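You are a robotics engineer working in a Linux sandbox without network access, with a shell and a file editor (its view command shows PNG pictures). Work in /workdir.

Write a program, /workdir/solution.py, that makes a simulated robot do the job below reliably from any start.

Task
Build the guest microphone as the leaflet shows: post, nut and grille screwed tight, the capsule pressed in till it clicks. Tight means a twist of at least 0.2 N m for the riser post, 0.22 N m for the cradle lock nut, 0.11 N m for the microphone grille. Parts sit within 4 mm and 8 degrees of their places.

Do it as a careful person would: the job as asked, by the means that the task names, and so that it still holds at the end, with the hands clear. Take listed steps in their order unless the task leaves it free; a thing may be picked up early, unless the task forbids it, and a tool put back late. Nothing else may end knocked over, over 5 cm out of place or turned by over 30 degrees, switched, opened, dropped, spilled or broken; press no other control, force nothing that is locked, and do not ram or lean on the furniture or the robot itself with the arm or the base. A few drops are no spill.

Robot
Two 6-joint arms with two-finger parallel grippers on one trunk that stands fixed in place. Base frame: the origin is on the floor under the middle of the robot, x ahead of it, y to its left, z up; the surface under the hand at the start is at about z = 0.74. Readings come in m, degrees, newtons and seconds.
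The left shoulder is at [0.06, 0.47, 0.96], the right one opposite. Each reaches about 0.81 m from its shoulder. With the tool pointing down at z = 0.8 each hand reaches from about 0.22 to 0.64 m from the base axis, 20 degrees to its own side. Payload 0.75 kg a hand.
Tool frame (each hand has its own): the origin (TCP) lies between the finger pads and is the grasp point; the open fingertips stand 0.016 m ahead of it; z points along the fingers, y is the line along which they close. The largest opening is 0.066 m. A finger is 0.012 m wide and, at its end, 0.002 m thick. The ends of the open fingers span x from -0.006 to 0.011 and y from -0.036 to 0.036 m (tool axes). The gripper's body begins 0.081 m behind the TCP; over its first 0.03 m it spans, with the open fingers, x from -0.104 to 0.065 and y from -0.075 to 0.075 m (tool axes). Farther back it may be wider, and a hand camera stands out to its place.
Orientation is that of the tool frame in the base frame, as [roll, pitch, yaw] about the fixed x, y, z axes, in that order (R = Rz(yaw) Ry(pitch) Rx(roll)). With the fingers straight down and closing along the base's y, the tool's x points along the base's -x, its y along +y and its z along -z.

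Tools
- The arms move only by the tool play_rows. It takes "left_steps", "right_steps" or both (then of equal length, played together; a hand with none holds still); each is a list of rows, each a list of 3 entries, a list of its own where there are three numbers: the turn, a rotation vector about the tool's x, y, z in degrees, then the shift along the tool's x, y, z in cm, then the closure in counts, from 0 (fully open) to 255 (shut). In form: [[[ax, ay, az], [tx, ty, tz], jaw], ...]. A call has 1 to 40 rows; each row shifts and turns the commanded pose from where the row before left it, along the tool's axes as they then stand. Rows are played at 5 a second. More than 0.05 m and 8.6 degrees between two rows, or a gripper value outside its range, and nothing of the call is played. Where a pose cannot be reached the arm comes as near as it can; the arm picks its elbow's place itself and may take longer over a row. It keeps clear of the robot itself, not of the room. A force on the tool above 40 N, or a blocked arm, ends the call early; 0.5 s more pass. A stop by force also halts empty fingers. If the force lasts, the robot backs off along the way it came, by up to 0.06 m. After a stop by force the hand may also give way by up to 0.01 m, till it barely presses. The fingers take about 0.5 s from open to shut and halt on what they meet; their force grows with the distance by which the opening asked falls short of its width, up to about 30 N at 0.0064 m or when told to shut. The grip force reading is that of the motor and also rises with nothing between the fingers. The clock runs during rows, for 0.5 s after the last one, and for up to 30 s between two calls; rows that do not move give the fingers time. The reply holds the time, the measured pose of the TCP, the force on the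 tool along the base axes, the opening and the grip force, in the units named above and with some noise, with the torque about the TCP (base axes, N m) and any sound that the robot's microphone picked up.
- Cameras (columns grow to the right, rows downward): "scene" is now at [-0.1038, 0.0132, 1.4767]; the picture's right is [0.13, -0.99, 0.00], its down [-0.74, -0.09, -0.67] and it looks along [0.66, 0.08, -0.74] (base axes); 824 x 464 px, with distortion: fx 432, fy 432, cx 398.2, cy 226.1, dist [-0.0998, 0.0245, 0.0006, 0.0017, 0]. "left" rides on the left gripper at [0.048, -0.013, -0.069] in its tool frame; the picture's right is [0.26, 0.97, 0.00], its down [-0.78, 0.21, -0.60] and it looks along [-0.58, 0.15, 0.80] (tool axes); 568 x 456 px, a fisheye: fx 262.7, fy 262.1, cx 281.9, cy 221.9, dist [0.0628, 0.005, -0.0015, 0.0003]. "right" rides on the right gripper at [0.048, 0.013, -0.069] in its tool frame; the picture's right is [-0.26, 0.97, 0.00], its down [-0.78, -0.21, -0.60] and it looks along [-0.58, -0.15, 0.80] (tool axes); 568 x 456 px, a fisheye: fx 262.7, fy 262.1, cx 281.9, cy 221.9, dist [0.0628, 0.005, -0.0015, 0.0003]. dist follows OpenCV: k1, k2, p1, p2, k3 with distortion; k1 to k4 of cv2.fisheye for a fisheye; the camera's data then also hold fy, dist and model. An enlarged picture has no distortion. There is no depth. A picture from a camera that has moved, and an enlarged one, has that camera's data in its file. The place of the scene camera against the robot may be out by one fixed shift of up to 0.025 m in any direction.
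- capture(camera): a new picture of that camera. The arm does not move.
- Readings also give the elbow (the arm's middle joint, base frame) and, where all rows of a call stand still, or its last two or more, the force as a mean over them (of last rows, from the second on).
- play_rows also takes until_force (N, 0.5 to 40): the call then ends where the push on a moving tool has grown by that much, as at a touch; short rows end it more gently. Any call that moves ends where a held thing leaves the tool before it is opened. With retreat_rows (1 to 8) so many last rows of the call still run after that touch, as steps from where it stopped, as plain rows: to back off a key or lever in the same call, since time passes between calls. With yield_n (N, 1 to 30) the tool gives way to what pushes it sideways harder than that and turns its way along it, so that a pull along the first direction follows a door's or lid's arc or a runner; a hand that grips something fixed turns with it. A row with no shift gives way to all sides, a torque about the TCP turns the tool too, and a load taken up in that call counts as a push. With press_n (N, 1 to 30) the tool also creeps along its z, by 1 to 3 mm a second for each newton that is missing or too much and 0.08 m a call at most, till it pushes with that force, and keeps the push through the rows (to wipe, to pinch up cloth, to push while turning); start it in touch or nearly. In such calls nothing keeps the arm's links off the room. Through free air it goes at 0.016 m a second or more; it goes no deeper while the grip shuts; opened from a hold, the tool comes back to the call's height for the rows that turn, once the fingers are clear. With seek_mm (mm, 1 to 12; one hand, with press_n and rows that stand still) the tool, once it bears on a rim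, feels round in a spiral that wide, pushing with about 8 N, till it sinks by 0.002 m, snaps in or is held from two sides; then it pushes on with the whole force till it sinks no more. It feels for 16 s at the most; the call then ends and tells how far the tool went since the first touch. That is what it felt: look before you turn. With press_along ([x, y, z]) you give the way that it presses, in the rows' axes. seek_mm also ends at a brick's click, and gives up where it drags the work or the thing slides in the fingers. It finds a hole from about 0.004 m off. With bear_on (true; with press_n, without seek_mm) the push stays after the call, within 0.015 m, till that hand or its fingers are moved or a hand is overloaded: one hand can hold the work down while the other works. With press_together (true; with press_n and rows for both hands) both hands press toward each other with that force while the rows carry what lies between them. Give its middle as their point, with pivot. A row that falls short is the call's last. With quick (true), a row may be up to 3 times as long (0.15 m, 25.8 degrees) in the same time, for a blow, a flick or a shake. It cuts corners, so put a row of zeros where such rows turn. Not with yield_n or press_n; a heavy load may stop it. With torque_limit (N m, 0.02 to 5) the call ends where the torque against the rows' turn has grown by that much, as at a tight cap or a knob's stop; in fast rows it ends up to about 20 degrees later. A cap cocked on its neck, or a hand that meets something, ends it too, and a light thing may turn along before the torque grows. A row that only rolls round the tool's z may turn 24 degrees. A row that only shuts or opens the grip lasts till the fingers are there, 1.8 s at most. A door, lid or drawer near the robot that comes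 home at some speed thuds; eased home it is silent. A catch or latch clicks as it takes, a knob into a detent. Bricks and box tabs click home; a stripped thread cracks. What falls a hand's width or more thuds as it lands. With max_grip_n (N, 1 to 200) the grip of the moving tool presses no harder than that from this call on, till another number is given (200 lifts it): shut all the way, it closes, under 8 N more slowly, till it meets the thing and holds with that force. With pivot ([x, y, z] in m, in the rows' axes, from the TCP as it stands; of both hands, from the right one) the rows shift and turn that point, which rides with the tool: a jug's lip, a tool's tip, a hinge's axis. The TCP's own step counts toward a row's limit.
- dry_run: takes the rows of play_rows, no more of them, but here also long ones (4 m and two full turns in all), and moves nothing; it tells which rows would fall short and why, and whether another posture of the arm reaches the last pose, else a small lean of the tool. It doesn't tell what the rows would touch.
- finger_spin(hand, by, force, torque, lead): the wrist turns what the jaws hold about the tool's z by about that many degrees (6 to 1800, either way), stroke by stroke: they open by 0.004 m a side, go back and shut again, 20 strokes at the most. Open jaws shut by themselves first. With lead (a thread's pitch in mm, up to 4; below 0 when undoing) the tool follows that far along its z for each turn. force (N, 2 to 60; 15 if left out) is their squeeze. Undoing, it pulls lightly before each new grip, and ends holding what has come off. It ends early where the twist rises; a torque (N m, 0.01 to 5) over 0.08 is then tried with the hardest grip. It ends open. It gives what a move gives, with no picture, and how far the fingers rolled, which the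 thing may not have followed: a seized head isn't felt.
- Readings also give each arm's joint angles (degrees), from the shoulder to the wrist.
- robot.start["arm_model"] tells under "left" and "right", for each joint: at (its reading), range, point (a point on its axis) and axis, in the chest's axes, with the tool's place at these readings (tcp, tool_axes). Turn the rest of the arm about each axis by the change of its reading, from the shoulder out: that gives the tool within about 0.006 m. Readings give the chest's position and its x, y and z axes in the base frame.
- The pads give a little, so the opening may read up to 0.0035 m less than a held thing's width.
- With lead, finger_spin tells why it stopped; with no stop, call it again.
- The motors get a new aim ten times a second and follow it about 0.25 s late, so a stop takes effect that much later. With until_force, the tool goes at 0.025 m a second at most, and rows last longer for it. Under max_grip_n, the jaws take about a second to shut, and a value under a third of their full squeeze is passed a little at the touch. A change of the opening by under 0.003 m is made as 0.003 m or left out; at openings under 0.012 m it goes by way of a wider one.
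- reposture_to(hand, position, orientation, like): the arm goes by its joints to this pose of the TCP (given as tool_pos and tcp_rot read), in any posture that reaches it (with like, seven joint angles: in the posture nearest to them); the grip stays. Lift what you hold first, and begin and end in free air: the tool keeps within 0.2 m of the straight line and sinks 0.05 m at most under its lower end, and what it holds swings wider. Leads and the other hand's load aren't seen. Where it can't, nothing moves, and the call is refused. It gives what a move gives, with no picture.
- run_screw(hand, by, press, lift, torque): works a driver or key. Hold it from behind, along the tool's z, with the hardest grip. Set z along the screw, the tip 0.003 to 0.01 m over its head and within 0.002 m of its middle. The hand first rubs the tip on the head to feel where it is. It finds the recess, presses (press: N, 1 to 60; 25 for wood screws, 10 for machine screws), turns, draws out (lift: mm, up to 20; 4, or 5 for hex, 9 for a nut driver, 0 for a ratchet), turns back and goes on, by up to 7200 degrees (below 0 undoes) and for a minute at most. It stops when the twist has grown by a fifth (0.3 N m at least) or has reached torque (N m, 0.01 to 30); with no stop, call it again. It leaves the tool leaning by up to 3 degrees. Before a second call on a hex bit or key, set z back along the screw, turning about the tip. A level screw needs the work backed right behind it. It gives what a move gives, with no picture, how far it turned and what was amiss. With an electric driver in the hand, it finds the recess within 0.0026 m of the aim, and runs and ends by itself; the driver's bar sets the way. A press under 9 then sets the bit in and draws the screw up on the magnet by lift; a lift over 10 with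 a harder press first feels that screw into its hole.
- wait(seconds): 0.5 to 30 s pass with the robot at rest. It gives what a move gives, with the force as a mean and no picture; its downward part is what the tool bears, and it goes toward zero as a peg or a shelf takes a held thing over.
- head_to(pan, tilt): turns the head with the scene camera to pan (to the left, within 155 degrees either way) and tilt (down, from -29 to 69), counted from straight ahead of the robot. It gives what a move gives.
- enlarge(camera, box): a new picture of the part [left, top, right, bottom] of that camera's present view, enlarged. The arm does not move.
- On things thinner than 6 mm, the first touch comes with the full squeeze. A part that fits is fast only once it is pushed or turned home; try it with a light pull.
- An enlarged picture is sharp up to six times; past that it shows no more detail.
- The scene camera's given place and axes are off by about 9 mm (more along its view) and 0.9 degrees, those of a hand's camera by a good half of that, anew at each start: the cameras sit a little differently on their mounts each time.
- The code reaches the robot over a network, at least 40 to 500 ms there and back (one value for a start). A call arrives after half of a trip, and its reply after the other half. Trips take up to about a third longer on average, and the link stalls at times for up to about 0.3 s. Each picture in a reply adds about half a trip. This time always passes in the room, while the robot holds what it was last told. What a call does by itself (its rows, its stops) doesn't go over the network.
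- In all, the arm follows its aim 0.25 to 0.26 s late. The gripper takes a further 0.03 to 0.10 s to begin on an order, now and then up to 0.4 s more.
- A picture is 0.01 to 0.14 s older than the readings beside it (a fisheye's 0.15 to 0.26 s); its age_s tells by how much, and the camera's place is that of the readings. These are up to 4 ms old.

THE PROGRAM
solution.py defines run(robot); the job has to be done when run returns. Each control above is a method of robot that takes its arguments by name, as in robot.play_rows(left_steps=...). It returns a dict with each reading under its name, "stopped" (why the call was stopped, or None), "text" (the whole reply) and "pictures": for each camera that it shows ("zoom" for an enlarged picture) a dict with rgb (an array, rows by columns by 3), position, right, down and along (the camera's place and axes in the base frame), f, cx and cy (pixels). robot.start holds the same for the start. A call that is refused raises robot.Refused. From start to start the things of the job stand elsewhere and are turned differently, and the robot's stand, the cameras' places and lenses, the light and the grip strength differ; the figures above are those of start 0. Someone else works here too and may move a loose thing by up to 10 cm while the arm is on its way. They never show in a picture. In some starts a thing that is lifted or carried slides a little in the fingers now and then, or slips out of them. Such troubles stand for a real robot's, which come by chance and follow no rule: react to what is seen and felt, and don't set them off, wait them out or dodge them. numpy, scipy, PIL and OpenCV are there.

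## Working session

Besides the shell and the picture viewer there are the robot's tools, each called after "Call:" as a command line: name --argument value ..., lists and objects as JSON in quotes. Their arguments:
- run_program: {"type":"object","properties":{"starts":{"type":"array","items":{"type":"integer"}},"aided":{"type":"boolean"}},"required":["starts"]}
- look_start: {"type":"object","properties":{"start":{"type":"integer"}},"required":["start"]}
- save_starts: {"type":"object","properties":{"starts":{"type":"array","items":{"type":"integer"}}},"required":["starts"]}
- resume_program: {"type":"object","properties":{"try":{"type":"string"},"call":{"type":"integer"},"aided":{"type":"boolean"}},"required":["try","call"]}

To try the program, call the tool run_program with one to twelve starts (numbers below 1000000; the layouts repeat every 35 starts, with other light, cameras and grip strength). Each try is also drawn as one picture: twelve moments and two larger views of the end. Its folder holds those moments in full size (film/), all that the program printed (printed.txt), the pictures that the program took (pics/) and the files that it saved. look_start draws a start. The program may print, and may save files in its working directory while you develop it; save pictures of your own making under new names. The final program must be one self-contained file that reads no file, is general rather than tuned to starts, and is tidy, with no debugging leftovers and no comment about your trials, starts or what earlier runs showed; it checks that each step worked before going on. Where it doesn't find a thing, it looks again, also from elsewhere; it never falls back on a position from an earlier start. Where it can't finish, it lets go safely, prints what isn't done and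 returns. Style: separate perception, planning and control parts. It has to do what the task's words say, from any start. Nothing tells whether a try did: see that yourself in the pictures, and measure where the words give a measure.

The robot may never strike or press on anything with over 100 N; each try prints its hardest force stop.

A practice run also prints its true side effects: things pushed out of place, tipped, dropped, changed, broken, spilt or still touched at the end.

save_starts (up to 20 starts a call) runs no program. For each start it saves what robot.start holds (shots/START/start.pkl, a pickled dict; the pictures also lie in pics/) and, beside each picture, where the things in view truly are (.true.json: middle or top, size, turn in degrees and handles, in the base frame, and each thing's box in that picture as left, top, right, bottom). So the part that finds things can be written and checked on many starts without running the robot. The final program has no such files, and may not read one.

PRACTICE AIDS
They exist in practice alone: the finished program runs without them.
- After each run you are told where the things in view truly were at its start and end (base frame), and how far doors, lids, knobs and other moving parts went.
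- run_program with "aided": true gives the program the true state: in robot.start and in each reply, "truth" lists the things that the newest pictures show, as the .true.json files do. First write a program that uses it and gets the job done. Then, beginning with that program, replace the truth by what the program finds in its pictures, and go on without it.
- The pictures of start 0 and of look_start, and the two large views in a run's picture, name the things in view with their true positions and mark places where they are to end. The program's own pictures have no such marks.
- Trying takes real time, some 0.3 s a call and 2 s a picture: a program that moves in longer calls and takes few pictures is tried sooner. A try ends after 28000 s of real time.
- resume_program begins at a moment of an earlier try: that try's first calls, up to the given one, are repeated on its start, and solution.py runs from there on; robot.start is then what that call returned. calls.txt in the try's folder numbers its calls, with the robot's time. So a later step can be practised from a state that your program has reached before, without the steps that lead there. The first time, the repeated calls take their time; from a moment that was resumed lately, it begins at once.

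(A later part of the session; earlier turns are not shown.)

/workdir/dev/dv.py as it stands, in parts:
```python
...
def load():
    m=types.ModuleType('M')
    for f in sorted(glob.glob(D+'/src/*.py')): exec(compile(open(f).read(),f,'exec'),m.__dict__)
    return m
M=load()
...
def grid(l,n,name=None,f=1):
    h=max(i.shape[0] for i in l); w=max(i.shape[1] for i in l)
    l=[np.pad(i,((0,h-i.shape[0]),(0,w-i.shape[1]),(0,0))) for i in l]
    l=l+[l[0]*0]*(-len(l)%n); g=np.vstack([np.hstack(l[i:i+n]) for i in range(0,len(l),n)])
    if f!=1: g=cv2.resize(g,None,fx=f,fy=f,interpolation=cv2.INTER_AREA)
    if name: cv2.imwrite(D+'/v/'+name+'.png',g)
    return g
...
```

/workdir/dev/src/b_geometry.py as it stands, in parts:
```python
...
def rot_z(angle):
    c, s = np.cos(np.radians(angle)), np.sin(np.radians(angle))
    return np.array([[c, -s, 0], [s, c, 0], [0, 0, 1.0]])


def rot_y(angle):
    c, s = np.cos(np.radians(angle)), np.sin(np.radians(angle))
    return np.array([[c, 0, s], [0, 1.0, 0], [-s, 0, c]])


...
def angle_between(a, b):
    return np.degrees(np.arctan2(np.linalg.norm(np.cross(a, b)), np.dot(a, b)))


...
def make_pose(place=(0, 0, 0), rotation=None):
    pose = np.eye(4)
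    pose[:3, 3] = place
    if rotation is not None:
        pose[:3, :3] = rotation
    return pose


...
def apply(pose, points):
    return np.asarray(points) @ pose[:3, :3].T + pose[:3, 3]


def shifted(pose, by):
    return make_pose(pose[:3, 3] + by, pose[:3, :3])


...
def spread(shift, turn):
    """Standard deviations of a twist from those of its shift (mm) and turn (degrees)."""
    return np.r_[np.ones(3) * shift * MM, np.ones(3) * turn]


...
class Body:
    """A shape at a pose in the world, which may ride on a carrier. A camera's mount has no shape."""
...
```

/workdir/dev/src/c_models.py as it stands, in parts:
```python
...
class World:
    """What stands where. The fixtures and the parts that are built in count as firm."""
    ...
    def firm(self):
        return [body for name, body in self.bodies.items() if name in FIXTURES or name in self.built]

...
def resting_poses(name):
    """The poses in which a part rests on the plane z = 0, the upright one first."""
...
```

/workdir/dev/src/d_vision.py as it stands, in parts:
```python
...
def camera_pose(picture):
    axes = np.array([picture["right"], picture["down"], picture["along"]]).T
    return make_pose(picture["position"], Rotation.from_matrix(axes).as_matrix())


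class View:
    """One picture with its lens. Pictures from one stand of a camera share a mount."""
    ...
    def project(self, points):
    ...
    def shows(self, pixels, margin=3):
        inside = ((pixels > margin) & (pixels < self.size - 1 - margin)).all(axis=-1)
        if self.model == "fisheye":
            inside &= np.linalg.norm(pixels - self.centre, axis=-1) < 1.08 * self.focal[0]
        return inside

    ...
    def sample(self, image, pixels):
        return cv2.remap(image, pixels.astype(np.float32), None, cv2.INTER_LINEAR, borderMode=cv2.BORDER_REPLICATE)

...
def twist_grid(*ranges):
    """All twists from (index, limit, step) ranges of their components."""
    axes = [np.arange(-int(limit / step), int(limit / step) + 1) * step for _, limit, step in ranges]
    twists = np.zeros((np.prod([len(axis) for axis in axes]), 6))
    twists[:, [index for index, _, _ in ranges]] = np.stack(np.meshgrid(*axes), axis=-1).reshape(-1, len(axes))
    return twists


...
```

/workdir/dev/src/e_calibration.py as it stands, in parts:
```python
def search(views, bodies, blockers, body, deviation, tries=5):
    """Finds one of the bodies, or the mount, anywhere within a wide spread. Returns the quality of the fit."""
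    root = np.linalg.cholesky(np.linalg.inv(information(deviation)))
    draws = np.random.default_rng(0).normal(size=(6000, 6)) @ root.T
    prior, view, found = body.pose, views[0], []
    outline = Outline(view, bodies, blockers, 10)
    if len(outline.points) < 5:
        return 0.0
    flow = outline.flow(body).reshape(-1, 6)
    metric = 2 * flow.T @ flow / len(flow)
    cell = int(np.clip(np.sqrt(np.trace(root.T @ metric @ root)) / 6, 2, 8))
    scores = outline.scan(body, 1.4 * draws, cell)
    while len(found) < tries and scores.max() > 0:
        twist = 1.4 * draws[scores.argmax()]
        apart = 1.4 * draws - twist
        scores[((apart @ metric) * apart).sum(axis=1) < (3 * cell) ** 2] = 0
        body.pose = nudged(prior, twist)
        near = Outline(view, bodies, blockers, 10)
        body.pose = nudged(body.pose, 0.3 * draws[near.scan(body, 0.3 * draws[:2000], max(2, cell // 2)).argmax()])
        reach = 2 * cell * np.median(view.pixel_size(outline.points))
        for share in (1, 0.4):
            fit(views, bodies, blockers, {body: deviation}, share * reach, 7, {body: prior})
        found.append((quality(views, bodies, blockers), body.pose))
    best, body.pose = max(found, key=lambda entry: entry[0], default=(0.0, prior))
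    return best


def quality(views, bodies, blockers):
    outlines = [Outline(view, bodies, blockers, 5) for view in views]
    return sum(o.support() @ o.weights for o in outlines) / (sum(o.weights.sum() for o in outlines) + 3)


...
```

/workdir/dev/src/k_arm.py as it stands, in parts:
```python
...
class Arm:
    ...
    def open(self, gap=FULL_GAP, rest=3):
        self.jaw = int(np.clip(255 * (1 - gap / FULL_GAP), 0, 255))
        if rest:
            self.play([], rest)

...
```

Call:
run_program --starts '[0,3,4,5,6,7,10,13,14,16,19,36]' --aided true

```text
start 0: the program ran to its end; ended at 16 s after 19 calls; force stops 0; side effects: none; picture: runs/031_start0/film.png
truly, at the start (base frame, m): red damping washer middle [0.467, 0.282, 0.754], turned -101.0 degrees; grey shock cradle middle [0.373, 0.347, 0.759], turned -112.0 degrees; red cradle bush middle [0.475, 0.356, 0.762], turned -175.0 degrees; microphone barrel middle [0.403, -0.179, 0.809], turned -29.0 degrees; teal station flag middle [0.623, -0.22, 0.766], turned -54.0 degrees; yellow marker ring middle [0.315, -0.266, 0.755], turned -127.0 degrees; foam windscreen middle [0.398, 0.197, 0.776], turned -53.0 degrees; riser post middle [0.603, 0.375, 0.761], turned -10.0 degrees; cradle lock nut middle [0.481, 0.187, 0.756], turned 100.0 degrees; microphone capsule middle [0.358, -0.088, 0.761], turned 98.0 degrees; microphone grille middle [0.505, -0.322, 0.774], turned 142.0 degrees; beige parts board middle [0.465, 0.035, 0.76], turned -90.0 degrees; cast microphone foot middle [0.505, 0.035, 0.772], turned -90.0 degrees
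truly, at the end (base frame, m): red damping washer middle [0.467, 0.282, 0.754], turned -101.0 degrees; grey shock cradle middle [0.373, 0.347, 0.759], turned -112.0 degrees; red cradle bush middle [0.475, 0.356, 0.762], turned -175.0 degrees; microphone barrel middle [0.403, -0.179, 0.809], turned -29.0 degrees; teal station flag middle [0.623, -0.22, 0.766], turned -54.0 degrees; yellow marker ring middle [0.315, -0.266, 0.755], turned -127.0 degrees; foam windscreen middle [0.398, 0.197, 0.776], turned -53.0 degrees; riser post middle [0.603, 0.375, 0.761], turned -10.0 degrees; cradle lock nut middle [0.481, 0.187, 0.756], turned 100.0 degrees; microphone capsule middle [0.358, -0.088, 0.761], turned 98.0 degrees; microphone grille middle [0.505, -0.322, 0.774], turned 142.0 degrees

start 3: the program ran to its end; ended at 12 s after 19 calls; force stops 0; side effects: none; picture: runs/031_start3/film.png
truly, at the start (base frame, m): red damping washer middle [0.592, 0.325, 0.754], turned 85.0 degrees; grey shock cradle middle [0.409, 0.447, 0.759], turned 16.0 degrees; red cradle bush middle [0.546, 0.418, 0.762], turned -26.0 degrees; microphone barrel middle [0.389, 0.118, 0.809], turned 109.0 degrees; teal station flag middle [0.632, 0.13, 0.765], turned -151.0 degrees; yellow marker ring middle [0.296, -0.238, 0.752], turned 144.0 degrees; foam windscreen middle [0.521, 0.254, 0.776], turned -65.0 degrees; riser post middle [0.489, 0.344, 0.761], turned -47.0 degrees; cradle lock nut middle [0.598, 0.271, 0.756], turned 93.0 degrees; microphone capsule middle [0.664, -0.088, 0.752], turned 147.0 degrees; microphone grille middle [0.594, -0.282, 0.774], turned -152.0 degrees; beige parts board middle [0.465, 0.085, 0.76], turned -90.0 degrees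; cast microphone foot middle [0.505, 0.085, 0.772], turned -90.0 degrees
truly, at the end (base frame, m): red damping washer middle [0.592, 0.325, 0.754], turned 85.0 degrees; grey shock cradle middle [0.409, 0.447, 0.759], turned 16.0 degrees; red cradle bush middle [0.546, 0.418, 0.762], turned -26.0 degrees; microphone barrel middle [0.389, 0.118, 0.809], turned 109.0 degrees; teal station flag middle [0.632, 0.13, 0.765], turned -151.0 degrees; yellow marker ring middle [0.296, -0.238, 0.752], turned 144.0 degrees; foam windscreen middle [0.521, 0.254, 0.776], turned -65.0 degrees; riser post middle [0.489, 0.344, 0.761], turned -47.0 degrees; cradle lock nut middle [0.598, 0.271, 0.756], turned 93.0 degrees; microphone capsule middle [0.664, -0.088, 0.752], turned 147.0 degrees; microphone grille middle [0.594, -0.282, 0.774], turned -152.0 degrees

start 4: the program ran to its end; ended at 12 s after 19 calls; force stops 0; side effects: none; picture: runs/031_start4/film.png
truly, at the start (base frame, m): red damping washer middle [0.435, 0.22, 0.754], turned 161.0 degrees; grey shock cradle middle [0.335, 0.351, 0.759], turned -90.0 degrees; red cradle bush middle [0.553, 0.235, 0.762], turned 129.0 degrees; microphone barrel middle [0.528, -0.149, 0.809], turned 146.0 degrees; teal station flag middle [0.396, -0.151, 0.766], turned 117.0 degrees; yellow marker ring middle [0.311, -0.373, 0.753], turned -32.0 degrees; foam windscreen middle [0.334, 0.192, 0.776], turned 34.0 degrees; riser post middle [0.39, 0.274, 0.761], turned -77.0 degrees; cradle lock nut middle [0.408, 0.364, 0.756], turned -126.0 degrees; microphone capsule middle [0.487, -0.362, 0.761], turned 52.0 degrees; microphone grille middle [0.618, -0.259, 0.761], turned 81.0 degrees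; beige parts board middle [0.415, 0.035, 0.76], turned -90.0 degrees; cast microphone foot middle [0.455, 0.035, 0.772], turned -90.0 degrees; microphone leaflet middle [0.741, 0.432, 0.873], turned -80.0 degrees
truly, at the end (base frame, m): red damping washer middle [0.435, 0.22, 0.754], turned 161.0 degrees; grey shock cradle middle [0.335, 0.351, 0.759], turned -90.0 degrees; red cradle bush middle [0.553, 0.235, 0.762], turned 129.0 degrees; microphone barrel middle [0.528, -0.149, 0.809], turned 146.0 degrees; teal station flag middle [0.396, -0.151, 0.766], turned 117.0 degrees; yellow marker ring middle [0.311, -0.373, 0.753], turned -32.0 degrees; foam windscreen middle [0.334, 0.192, 0.776], turned 34.0 degrees; riser post middle [0.39, 0.274, 0.761], turned -77.0 degrees; cradle lock nut middle [0.408, 0.364, 0.756], turned -126.0 degrees; microphone capsule middle [0.487, -0.362, 0.761], turned 52.0 degrees; microphone grille middle [0.618, -0.259, 0.761], turned 81.0 degrees; teal t-shirt middle [0.619, -0.534, 0.776], its own corners (two of the hem, then the upper outer ends) [[0.695, -0.537, 0.741], [0.612, -0.563, 0.741], [0.591, -0.445, 0.75], [0.674, -0.6, 0.741]], the middle of its top edge [0.536, -0.476, 0.742], 17% lying open

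start 5: the program ran to its end; ended at 14 s after 19 calls; force stops 0; side effects: none; picture: runs/031_start5/film.png
truly, at the start (base frame, m): red damping washer middle [0.474, 0.14, 0.754], turned 118.0 degrees; grey shock cradle middle [0.409, 0.353, 0.759], turned -154.0 degrees; red cradle bush middle [0.45, 0.241, 0.762], turned -71.0 degrees; microphone barrel middle [0.622, 0.064, 0.809], turned -145.0 degrees; teal station flag middle [0.316, -0.311, 0.766], turned 103.0 degrees; yellow marker ring middle [0.497, -0.419, 0.754], turned -98.0 degrees; foam windscreen middle [0.6, 0.149, 0.776], turned -86.0 degrees; riser post middle [0.376, 0.164, 0.761], turned 49.0 degrees; cradle lock nut middle [0.617, 0.322, 0.756], turned -111.0 degrees; microphone capsule middle [0.396, -0.193, 0.761], turned -102.0 degrees; microphone grille middle [0.475, -0.325, 0.774], turned -170.0 degrees; beige parts board middle [0.465, -0.015, 0.76], turned -90.0 degrees; cast microphone foot middle [0.505, -0.015, 0.772], turned -90.0 degrees
truly, at the end (base frame, m): red damping washer middle [0.474, 0.14, 0.754], turned 118.0 degrees; grey shock cradle middle [0.409, 0.353, 0.759], turned -154.0 degrees; red cradle bush middle [0.45, 0.241, 0.762], turned -71.0 degrees; microphone barrel middle [0.622, 0.064, 0.809], turned -145.0 degrees; teal station flag middle [0.316, -0.311, 0.766], turned 103.0 degrees; yellow marker ring middle [0.497, -0.419, 0.754], turned -98.0 degrees; foam windscreen middle [0.6, 0.149, 0.776], turned -86.0 degrees; riser post middle [0.376, 0.164, 0.761], turned 49.0 degrees; cradle lock nut middle [0.617, 0.322, 0.756], turned -111.0 degrees; microphone capsule middle [0.396, -0.193, 0.761], turned -102.0 degrees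; microphone grille middle [0.475, -0.325, 0.774], turned -170.0 degrees

start 6: the program ran to its end; ended at 11 s after 19 calls; force stops 0; side effects: none; picture: runs/031_start6/film.png
truly, at the start (base frame, m): red damping washer middle [0.592, 0.199, 0.754], turned 70.0 degrees; grey shock cradle middle [0.366, 0.266, 0.759], turned 93.0 degrees; red cradle bush middle [0.566, 0.284, 0.762], turned -174.0 degrees; microphone barrel middle [0.558, -0.301, 0.809], turned -113.0 degrees; teal station flag middle [0.3, -0.032, 0.765], turned -165.0 degrees; yellow marker ring middle [0.394, -0.004, 0.755], turned 98.0 degrees; foam windscreen middle [0.496, 0.131, 0.776], turned -105.0 degrees; riser post middle [0.45, 0.282, 0.761], turned -81.0 degrees; cradle lock nut middle [0.448, 0.212, 0.756], turned 39.0 degrees; microphone capsule middle [0.377, -0.094, 0.762], turned 39.0 degrees; microphone grille middle [0.619, -0.276, 0.774], turned -3.0 degrees; beige parts board middle [0.465, -0.015, 0.76], turned -90.0 degrees; cast microphone foot middle [0.505, -0.015, 0.772], turned -90.0 degrees
truly, at the end (base frame, m): red damping washer middle [0.592, 0.199, 0.754], turned 70.0 degrees; grey shock cradle middle [0.366, 0.266, 0.759], turned 93.0 degrees; red cradle bush middle [0.566, 0.284, 0.762], turned -174.0 degrees; microphone barrel middle [0.558, -0.301, 0.809], turned -113.0 degrees; teal station flag middle [0.3, -0.032, 0.765], turned -165.0 degrees; yellow marker ring middle [0.394, -0.004, 0.755], turned 98.0 degrees; foam windscreen middle [0.496, 0.131, 0.776], turned -105.0 degrees; riser post middle [0.45, 0.282, 0.761], turned -81.0 degrees; cradle lock nut middle [0.448, 0.212, 0.756], turned 39.0 degrees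; microphone capsule middle [0.377, -0.094, 0.762], turned 39.0 degrees; microphone grille middle [0.619, -0.276, 0.774], turned -3.0 degrees

start 7: the program ran to its end; ended at 11 s after 19 calls; force stops 0; side effects: none; picture: runs/031_start7/film.png
truly, at the start (base frame, m): red damping washer middle [0.361, 0.156, 0.754], turned -156.0 degrees; grey shock cradle middle [0.392, 0.275, 0.759], turned -14.0 degrees; red cradle bush middle [0.512, 0.348, 0.762], turned -91.0 degrees; microphone barrel middle [0.447, -0.296, 0.809], turned -164.0 degrees; teal station flag middle [0.406, -0.223, 0.766], turned 155.0 degrees; yellow marker ring middle [0.309, -0.003, 0.755], turned -153.0 degrees; foam windscreen middle [0.462, 0.154, 0.776], turned -24.0 degrees; riser post middle [0.544, 0.28, 0.761], turned -159.0 degrees; cradle lock nut middle [0.585, 0.137, 0.749], turned -128.0 degrees; microphone capsule middle [0.302, -0.355, 0.761], turned 144.0 degrees; microphone grille middle [0.519, -0.33, 0.774], turned 143.0 degrees; cast microphone foot middle [0.455, -0.015, 0.772], turned -90.0 degrees; beige parts board middle [0.415, -0.015, 0.76], turned -90.0 degrees
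truly, at the end (base frame, m): red damping washer middle [0.361, 0.156, 0.754], turned -156.0 degrees; grey shock cradle middle [0.392, 0.275, 0.759], turned -14.0 degrees; red cradle bush middle [0.512, 0.348, 0.762], turned -91.0 degrees; microphone barrel middle [0.447, -0.296, 0.809], turned -164.0 degrees; teal station flag middle [0.406, -0.223, 0.766], turned 155.0 degrees; yellow marker ring middle [0.309, -0.003, 0.755], turned -153.0 degrees; foam windscreen middle [0.462, 0.154, 0.776], turned -24.0 degrees; riser post middle [0.544, 0.28, 0.761], turned -159.0 degrees; cradle lock nut middle [0.585, 0.137, 0.749], turned -128.0 degrees; microphone capsule middle [0.302, -0.355, 0.761], turned 144.0 degrees; microphone grille middle [0.519, -0.33, 0.774], turned 143.0 degrees

start 10: the program ran to its end; ended at 21 s after 19 calls; force stops 0; side effects: none; picture: runs/031_start10/film.png
truly, at the start (base frame, m): red damping washer middle [0.539, 0.311, 0.754], turned 29.0 degrees; grey shock cradle middle [0.377, 0.248, 0.759], turned 105.0 degrees; red cradle bush middle [0.477, 0.352, 0.762], turned -13.0 degrees; microphone barrel middle [0.446, -0.193, 0.809], turned -1.0 degrees; teal station flag middle [0.343, -0.117, 0.766], turned 95.0 degrees; yellow marker ring middle [0.412, -0.299, 0.755], turned -107.0 degrees; foam windscreen middle [0.469, 0.123, 0.776], turned 68.0 degrees; riser post middle [0.625, 0.261, 0.761], turned 6.0 degrees; cradle lock nut middle [0.475, 0.243, 0.756], turned -74.0 degrees; microphone capsule middle [0.347, -0.237, 0.761], turned 118.0 degrees; microphone grille middle [0.607, -0.216, 0.774], turned 47.0 degrees; beige parts board middle [0.465, -0.015, 0.76], turned -90.0 degrees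; cast microphone foot middle [0.505, -0.015, 0.772], turned -90.0 degrees
truly, at the end (base frame, m): red damping washer middle [0.539, 0.311, 0.754], turned 29.0 degrees; grey shock cradle middle [0.377, 0.248, 0.759], turned 105.0 degrees; red cradle bush middle [0.477, 0.352, 0.762], turned -13.0 degrees; microphone barrel middle [0.446, -0.193, 0.809], turned -1.0 degrees; teal station flag middle [0.343, -0.117, 0.766], turned 95.0 degrees; yellow marker ring middle [0.412, -0.299, 0.755], turned -107.0 degrees; foam windscreen middle [0.469, 0.123, 0.776], turned 68.0 degrees; riser post middle [0.625, 0.261, 0.761], turned 6.0 degrees; cradle lock nut middle [0.475, 0.243, 0.756], turned -74.0 degrees; microphone capsule middle [0.347, -0.237, 0.761], turned 118.0 degrees; microphone grille middle [0.607, -0.216, 0.774], turned 47.0 degrees

start 13: the program ran to its end; ended at 16 s after 19 calls; force stops 0; side effects: none; picture: runs/031_start13/film.png
truly, at the start (base frame, m): red damping washer middle [0.474, 0.121, 0.754], turned 145.0 degrees; grey shock cradle middle [0.366, 0.289, 0.759], turned 170.0 degrees; red cradle bush middle [0.504, 0.345, 0.762], turned 31.0 degrees; microphone barrel middle [0.348, -0.393, 0.809], turned 112.0 degrees; teal station flag middle [0.41, -0.24, 0.766], turned 90.0 degrees; yellow marker ring middle [0.628, -0.111, 0.755], turned 78.0 degrees; foam windscreen middle [0.575, 0.12, 0.776], turned -90.0 degrees; riser post middle [0.491, 0.171, 0.761], turned -92.0 degrees; cradle lock nut middle [0.547, 0.266, 0.756], turned -68.0 degrees; microphone capsule middle [0.326, -0.235, 0.762], turned 26.0 degrees; microphone grille middle [0.516, -0.321, 0.774], turned -97.0 degrees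; beige parts board middle [0.465, -0.015, 0.76], turned -90.0 degrees; cast microphone foot middle [0.505, -0.015, 0.772], turned -90.0 degrees
truly, at the end (base frame, m): red damping washer middle [0.474, 0.121, 0.754], turned 145.0 degrees; grey shock cradle middle [0.366, 0.289, 0.759], turned 170.0 degrees; red cradle bush middle [0.504, 0.345, 0.762], turned 31.0 degrees; microphone barrel middle [0.348, -0.393, 0.809], turned 112.0 degrees; teal station flag middle [0.41, -0.24, 0.766], turned 90.0 degrees; yellow marker ring middle [0.628, -0.111, 0.755], turned 78.0 degrees; foam windscreen middle [0.575, 0.12, 0.776], turned -90.0 degrees; riser post middle [0.491, 0.171, 0.761], turned -92.0 degrees; cradle lock nut middle [0.547, 0.266, 0.756], turned -68.0 degrees; microphone capsule middle [0.326, -0.235, 0.762], turned 26.0 degrees; microphone grille middle [0.516, -0.321, 0.774], turned -97.0 degrees

start 14: the program ran to its end; ended at 8 s after 19 calls; force stops 0; side effects: none; picture: runs/031_start14/film.png
truly, at the start (base frame, m): red damping washer middle [0.503, 0.383, 0.754], turned 164.0 degrees; grey shock cradle middle [0.435, 0.351, 0.759], turned -90.0 degrees; red cradle bush middle [0.59, 0.402, 0.762], turned -75.0 degrees; microphone barrel middle [0.569, -0.133, 0.809], turned 98.0 degrees; teal station flag middle [0.361, 0.03, 0.766], turned 18.0 degrees; yellow marker ring middle [0.394, -0.373, 0.753], turned 68.0 degrees; foam windscreen middle [0.554, 0.197, 0.776], turned -154.0 degrees; riser post middle [0.543, 0.275, 0.761], turned -32.0 degrees; cradle lock nut middle [0.642, 0.345, 0.756], turned 80.0 degrees; microphone capsule middle [0.617, -0.442, 0.752], turned -88.0 degrees; microphone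 grille middle [0.415, -0.21, 0.774], turned 7.0 degrees; beige parts board middle [0.515, 0.035, 0.76], turned -90.0 degrees; cast microphone foot middle [0.555, 0.035, 0.772], turned -90.0 degrees
truly, at the end (base frame, m): red damping washer middle [0.503, 0.383, 0.754], turned 164.0 degrees; grey shock cradle middle [0.435, 0.351, 0.759], turned -90.0 degrees; red cradle bush middle [0.59, 0.402, 0.762], turned -75.0 degrees; microphone barrel middle [0.569, -0.133, 0.809], turned 98.0 degrees; teal station flag middle [0.361, 0.03, 0.766], turned 18.0 degrees; yellow marker ring middle [0.394, -0.373, 0.753], turned 68.0 degrees; foam windscreen middle [0.554, 0.197, 0.776], turned -154.0 degrees; riser post middle [0.543, 0.275, 0.761], turned -32.0 degrees; cradle lock nut middle [0.642, 0.345, 0.756], turned 80.0 degrees; microphone capsule middle [0.617, -0.442, 0.752], turned -88.0 degrees; microphone grille middle [0.415, -0.21, 0.774], turned 7.0 degrees

start 16: the program ran to its end; ended at 10 s after 19 calls; force stops 0; side effects: none; picture: runs/031_start16/film.png
truly, at the start (base frame, m): red damping washer middle [0.494, 0.14, 0.754], turned -94.0 degrees; grey shock cradle middle [0.401, 0.299, 0.759], turned -90.0 degrees; red cradle bush middle [0.654, 0.12, 0.758], turned -98.0 degrees; microphone barrel middle [0.486, -0.215, 0.809], turned 149.0 degrees; teal station flag middle [0.617, -0.27, 0.766], turned -85.0 degrees; yellow marker ring middle [0.328, -0.086, 0.755], turned -7.0 degrees; foam windscreen middle [0.605, 0.242, 0.776], turned 43.0 degrees; riser post middle [0.464, 0.316, 0.761], turned -172.0 degrees; cradle lock nut middle [0.455, 0.256, 0.756], turned -6.0 degrees; microphone capsule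 middle [0.317, -0.326, 0.761], turned 157.0 degrees; microphone grille middle [0.412, -0.242, 0.774], turned -128.0 degrees; beige parts board middle [0.465, -0.015, 0.76], turned -90.0 degrees; cast microphone foot middle [0.505, -0.015, 0.772], turned -90.0 degrees
truly, at the end (base frame, m): red damping washer middle [0.494, 0.14, 0.754], turned -94.0 degrees; grey shock cradle middle [0.401, 0.299, 0.759], turned -90.0 degrees; red cradle bush middle [0.654, 0.12, 0.758], turned -98.0 degrees; microphone barrel middle [0.486, -0.215, 0.809], turned 149.0 degrees; teal station flag middle [0.617, -0.27, 0.766], turned -85.0 degrees; yellow marker ring middle [0.328, -0.086, 0.755], turned -7.0 degrees; foam windscreen middle [0.605, 0.242, 0.776], turned 43.0 degrees; riser post middle [0.464, 0.316, 0.761], turned -172.0 degrees; cradle lock nut middle [0.455, 0.256, 0.756], turned -6.0 degrees; microphone capsule middle [0.317, -0.326, 0.761], turned 157.0 degrees; microphone grille middle [0.412, -0.242, 0.774], turned -128.0 degrees

start 19: the program ran to its end; ended at 10 s after 19 calls; force stops 0; side effects: none; picture: runs/031_start19/film.png
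truly, at the start (base frame, m): red damping washer middle [0.542, 0.152, 0.754], turned 140.0 degrees; grey shock cradle middle [0.385, 0.301, 0.759], turned -90.0 degrees; red cradle bush middle [0.591, 0.286, 0.762], turned 28.0 degrees; microphone barrel middle [0.314, -0.253, 0.809], turned 119.0 degrees; teal station flag middle [0.452, -0.162, 0.766], turned -152.0 degrees; yellow marker ring middle [0.35, 0.003, 0.755], turned 132.0 degrees; foam windscreen middle [0.472, 0.257, 0.776], turned 8.0 degrees; riser post middle [0.409, 0.155, 0.761], turned 50.0 degrees; cradle lock nut middle [0.498, 0.336, 0.756], turned -164.0 degrees; microphone capsule middle [0.648, -0.163, 0.754], turned -23.0 degrees; microphone grille middle [0.67, -0.262, 0.76], turned 76.0 degrees; beige parts board middle [0.465, -0.015, 0.76], turned -90.0 degrees; cast microphone foot middle [0.505, -0.015, 0.772], turned -90.0 degrees
truly, at the end (base frame, m): red damping washer middle [0.542, 0.152, 0.754], turned 140.0 degrees; grey shock cradle middle [0.385, 0.301, 0.759], turned -90.0 degrees; red cradle bush middle [0.591, 0.286, 0.762], turned 28.0 degrees; microphone barrel middle [0.314, -0.253, 0.809], turned 119.0 degrees; teal station flag middle [0.452, -0.162, 0.766], turned -152.0 degrees; yellow marker ring middle [0.35, 0.003, 0.755], turned 132.0 degrees; foam windscreen middle [0.472, 0.257, 0.776], turned 8.0 degrees; riser post middle [0.409, 0.155, 0.761], turned 50.0 degrees; cradle lock nut middle [0.498, 0.336, 0.756], turned -164.0 degrees; microphone capsule middle [0.648, -0.163, 0.754], turned -23.0 degrees; microphone grille middle [0.67, -0.262, 0.76], turned 76.0 degrees

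start 36: the program ran to its end; ended at 10 s after 19 calls; force stops 0; side effects: none; picture: runs/031_start36/film.png
truly, at the start (base frame, m): red damping washer middle [0.437, 0.155, 0.754], turned -72.0 degrees; grey shock cradle middle [0.385, 0.301, 0.759], turned -90.0 degrees; red cradle bush middle [0.575, 0.292, 0.762], turned -12.0 degrees; microphone barrel middle [0.505, -0.136, 0.809], turned -90.0 degrees; teal station flag middle [0.351, -0.199, 0.766], turned 57.0 degrees; yellow marker ring middle [0.358, -0.409, 0.755], turned -117.0 degrees; foam windscreen middle [0.644, 0.12, 0.772], turned -108.0 degrees; riser post middle [0.574, 0.201, 0.761], turned -12.0 degrees; cradle lock nut middle [0.453, 0.212, 0.756], turned -151.0 degrees; microphone capsule middle [0.396, -0.055, 0.762], turned -3.0 degrees; microphone grille middle [0.481, -0.363, 0.774], turned -2.0 degrees; beige parts board middle [0.465, -0.015, 0.76], turned -90.0 degrees; cast microphone foot middle [0.505, -0.015, 0.772], turned -90.0 degrees
truly, at the end (base frame, m): red damping washer middle [0.437, 0.155, 0.754], turned -72.0 degrees; grey shock cradle middle [0.385, 0.301, 0.759], turned -90.0 degrees; red cradle bush middle [0.575, 0.292, 0.762], turned -12.0 degrees; microphone barrel middle [0.505, -0.136, 0.809], turned -90.0 degrees; teal station flag middle [0.351, -0.199, 0.766], turned 57.0 degrees; yellow marker ring middle [0.358, -0.409, 0.755], turned -117.0 degrees; foam windscreen middle [0.644, 0.12, 0.772], turned -108.0 degrees; riser post middle [0.574, 0.201, 0.761], turned -12.0 degrees; cradle lock nut middle [0.453, 0.212, 0.756], turned -151.0 degrees; microphone capsule middle [0.396, -0.055, 0.762], turned -3.0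 degrees; microphone grille middle [0.481, -0.363, 0.774], turned -2.0 degrees
```

```bash
cd /workdir; ls runs/031*/data.pkl | wc -l; cd dev; python3 -c "
import pickle,glob,cv2
from dv import *
l=[]
for s in (0,4,14,16,19,7):
    d=pickle.load(open(f'../runs/031_start{s}/data.pkl','rb')); l+=[t['rgb'][:,:,::-1] for t in d['tiles']]
print(l[0].shape); grid(l[:8],2,'a')
"
```

```text
12
(460, 824, 3)
```

View /workdir/dev/v/a.png

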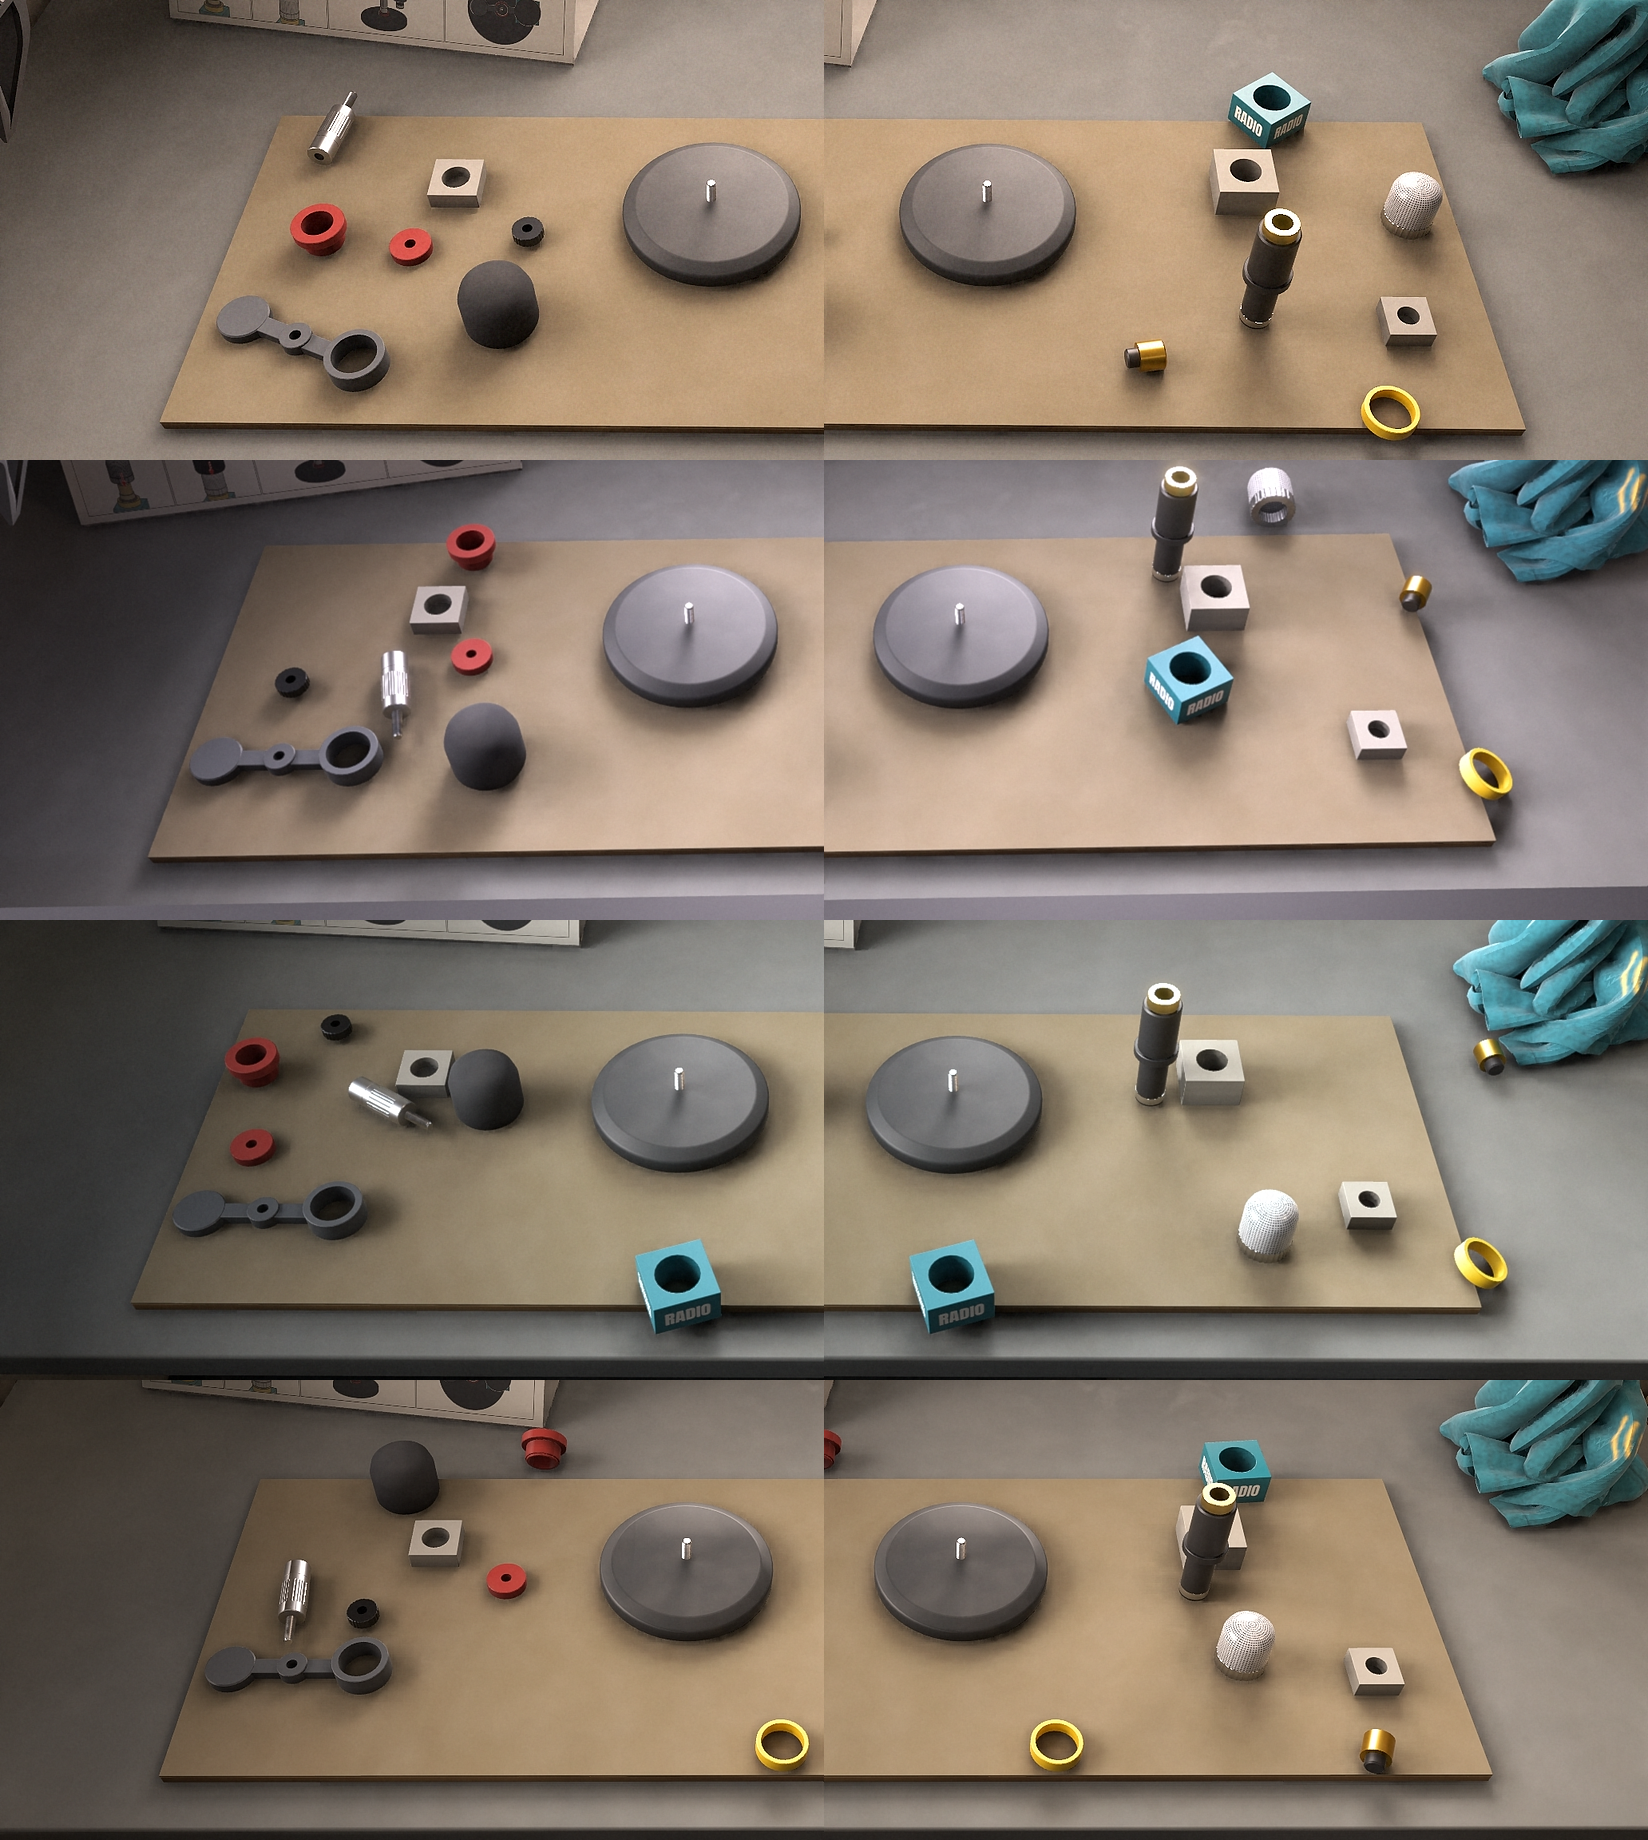

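```bash
cd /workdir/dev; export OPENBLAS_NUM_THREADS=1
python3 - <<'E'
def sub(f,a,b):
    s=open(f).read(); assert s.count(a)==1,(f,a,s.count(a)); open(f,'w').write(s.replace(a,b))
f='src/e_calibration.py'
sub(f,"prior, view, found = body.pose, views[0], []","prior, offset, view, found = body.pose, body.offset, views[0], []")
sub(f,"{body: prior})","{body: offset})")
E
cat > f0.py <<'E'
import pickle,glob,sys,time
from dv import *
globals().update({k:v for k,v in M.__dict__.items() if not k.startswith('__')})
np.set_printoptions(precision=2,suppress=True,linewidth=200)
def setup(s):
    d=pickle.load(open(f'/workdir/runs/031_start{s}/data.pkl','rb'))
    read=camera_pose(d['scene']); head=Body('h',None,read); ov=View(d['scene'],head); mid=np.array([.46,.03,.75]); W=World(mid)
    q=search([ov],W.firm(),[],head,spread([45,45,12],.7),8)
    shift=(np.array(d['truth']['board']['centre'])-mid)*[1,1,0]; W=World(mid+shift); head.pose=shifted(head.pose,shift)
    tiles=[View(t,head) for t in d['tiles']]; fit(tiles+[ov],W.firm(),[],{head:spread(10,1)},.003)
    return d,W,head,ov,tiles,q
STARTS=[0,3,4,5,6,7,10,13,14,16,19,36]
if __name__=='__main__':
    out={}
    for s in STARTS:
        d,W,head,ov,tiles,q=setup(s); T=d['truth']
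        B=W['board'].place; g=twist_grid((0,.14,.02),(1,.38,.02))[:,:3]+B
        base=np.median(np.log(ov.sample(ov.tone,ov.project(g)[None])[0]),axis=0); print(s,round(q,2),np.exp(base)-25,[ (np.exp(np.median(np.log(t.sample(t.tone,t.project(g)[t.shows(t.project(g))][None])[0]),axis=0))-25).round() for t in tiles])
        for n,t in T.items():
            if n in ('board','foot'): continue
            v=View(d['zoom'][n],head); b=Body(n,SHAPES[n],np.eye(4)); c=np.array(t['centre']); res=[]
            for yaw in range(0,360,20) if t['tilt']>0 else [t['yaw']]:
                Rr=rot_z(yaw)@rot_y(t['tilt']); b.pose=make_pose(c-Rr@b.shape.middle,Rr)
                fit([v],[b],[],{b:spread([2,2,.2],[10,10,10] if t['tilt'] else [.1,.1,2])},.004); res.append((quality([v],[b],[]),b.pose))
            q,b.pose=max(res,key=lambda r:r[0])
            px=v.project(apply(b.pose,b.shape.cloud)); col=np.log(v.sample(v.tone,px[None])[0])-base
            out.setdefault(n,[]).append((s,q,b.pose,col))
    pickle.dump(out,open('f0.pkl','wb'))
    for n,l in out.items():
        c=np.vstack([x[3] for x in l]); f=np.c_[c[:,0]-c[:,1],c[:,2]-c[:,1],c[:,1]]
        print(n,np.array([x[1] for x in l])); print('    ',*np.percentile(f,[15,50,85],axis=0).T)
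E
time python3 f0.py; python3 -c "
from dv import *
for n in M.GRIPS: print(n,[round(M.angle_between(p[:3,2],M.UP)) for p in M.resting_poses(n)])"
```

```text
0 0.8 [174.26 146.67 115.67] [array([170., 142., 113.], dtype=float32), array([184., 154., 120.], dtype=float32)]
3 0.75 [165.79 140.79 115.12] [array([152., 130., 109.], dtype=float32), array([166., 141., 115.], dtype=float32)]
4 0.72 [171.53 150.08 134.77] [array([152., 134., 121.], dtype=float32), array([188., 165., 148.], dtype=float32)]
5 0.79 [157.19 137.42 112.72] [array([148., 127., 108.], dtype=float32), array([167., 147., 121.], dtype=float32)]
6 0.79 [163.73 145.21 114.21] [array([127., 111.,  93.], dtype=float32), array([204., 182., 146.], dtype=float32)]
7 0.7 [174.63 162.95 137.14] [array([168., 157., 132.], dtype=float32), array([189., 178., 150.], dtype=float32)]
10 0.73 [107.58  89.08  66.49] [array([106.,  88.,  66.], dtype=float32), array([120., 100.,  75.], dtype=float32)]
13 0.79 [172.72 155.76 134.26] [array([167., 150., 129.], dtype=float32), array([178., 161., 138.], dtype=float32)]
14 0.78 [149.83 139.15 117.17] [array([125., 116.,  97.], dtype=float32), array([168., 155., 130.], dtype=float32)]
16 0.81 [155.57 131.97 102.73] [array([139., 116.,  93.], dtype=float32), array([170., 144., 112.], dtype=float32)]
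19 0.85 [169.86 150.01 123.87] [array([157., 138., 115.], dtype=float32), array([189., 168., 138.], dtype=float32)]
36 0.74 [218.84 179.83 142.58] [array([221., 181., 145.], dtype=float32), array([216., 178., 142.], dtype=float32)]
washer [0.86 0.91 0.86 0.85 0.84 0.85 0.86 0.87 0.85 0.89 0.88 0.88]
     [0.39 0.58 0.65] [0.06 0.11 0.12] [-1.07 -0.51 -0.37]
cradle [0.8  0.8  0.8  0.76 0.78 0.8  0.77 0.83 0.8  0.82 0.85 0.85]
     [-0.1  -0.09 -0.05] [0.11 0.17 0.19] [-1.08 -0.45 -0.17]
bush [0.86 0.9  0.87 0.85 0.85 0.89 0.86 0.89 0.86 0.74 0.92 0.9 ]
     [0.45 0.59 0.66] [0.06 0.1  0.12] [-1.36 -0.84 -0.48]
barrel [0.84 0.84 0.85 0.84 0.78 0.77 0.8  0.81 0.86 0.84 0.84 0.85]
     [-0.07 -0.04  0.01] [-0.05  0.09  0.15] [-1.12 -0.7  -0.13]
flag [0.9  0.94 0.94 0.91 0.81 0.95 0.87 0.93 0.88 0.81 0.93 0.9 ]
     [-0.67 -0.46 -0.19] [0.13 0.2  0.24] [-0.84 -0.08  0.31]
ring [0.9  0.87 0.91 0.91 0.92 0.93 0.93 0.91 0.92 0.92 0.94 0.89]
     [-0.08  0.06  0.15] [-1.01 -0.59 -0.24] [-0.33  0.19  0.45]
windscreen [0.9  0.87 0.9  0.77 0.86 0.88 0.92 0.9  0.84 0.84 0.89 0.92]
     [-0.08 -0.07 -0.05] [0.11 0.16 0.18] [-1.16 -0.7  -0.45]
post [0.39 0.79 0.38 0.41 0.39 0.44 0.62 0.75 0.69 0.41 0.78 0.69]
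     [-0.09 -0.05  0.  ] [0.02 0.12 0.16] [-0.56 -0.23  0.3 ]
nut [0.81 0.86 0.84 0.83 0.81 0.82 0.83 0.85 0.82 0.81 0.82 0.86]
     [-0.08 -0.06 -0.01] [0.04 0.14 0.17] [-1.35 -1.05 -0.64]
capsule [0.83 0.72 0.88 0.74 0.82 0.87 0.8  0.84 0.86 0.9  0.87 0.81]
     [-0.06  0.05  0.17] [-0.65 -0.14  0.13] [-0.88 -0.41  0.28]
grille [0.73 0.81 0.74 0.72 0.69 0.62 0.72 0.74 0.72 0.68 0.74 0.8 ]
     [-0.1  -0.07 -0.01] [0.04 0.14 0.17] [-0.47  0.09  0.43]
washer [0, 90, 180]
post [0, 90, 180]
cradle [0, 90, 180]
nut [0, 90, 180]
bush [0, 69, 180]
barrel [0, 90, 180]
flag [0, 90, 180]
ring [0, 90, 180]
capsule [0, 90, 180]
grille [0, 90, 137, 173]
windscreen [0, 90, 108, 170]
real	0m13.478s
user	0m13.023s
sys	0m0.452s
```

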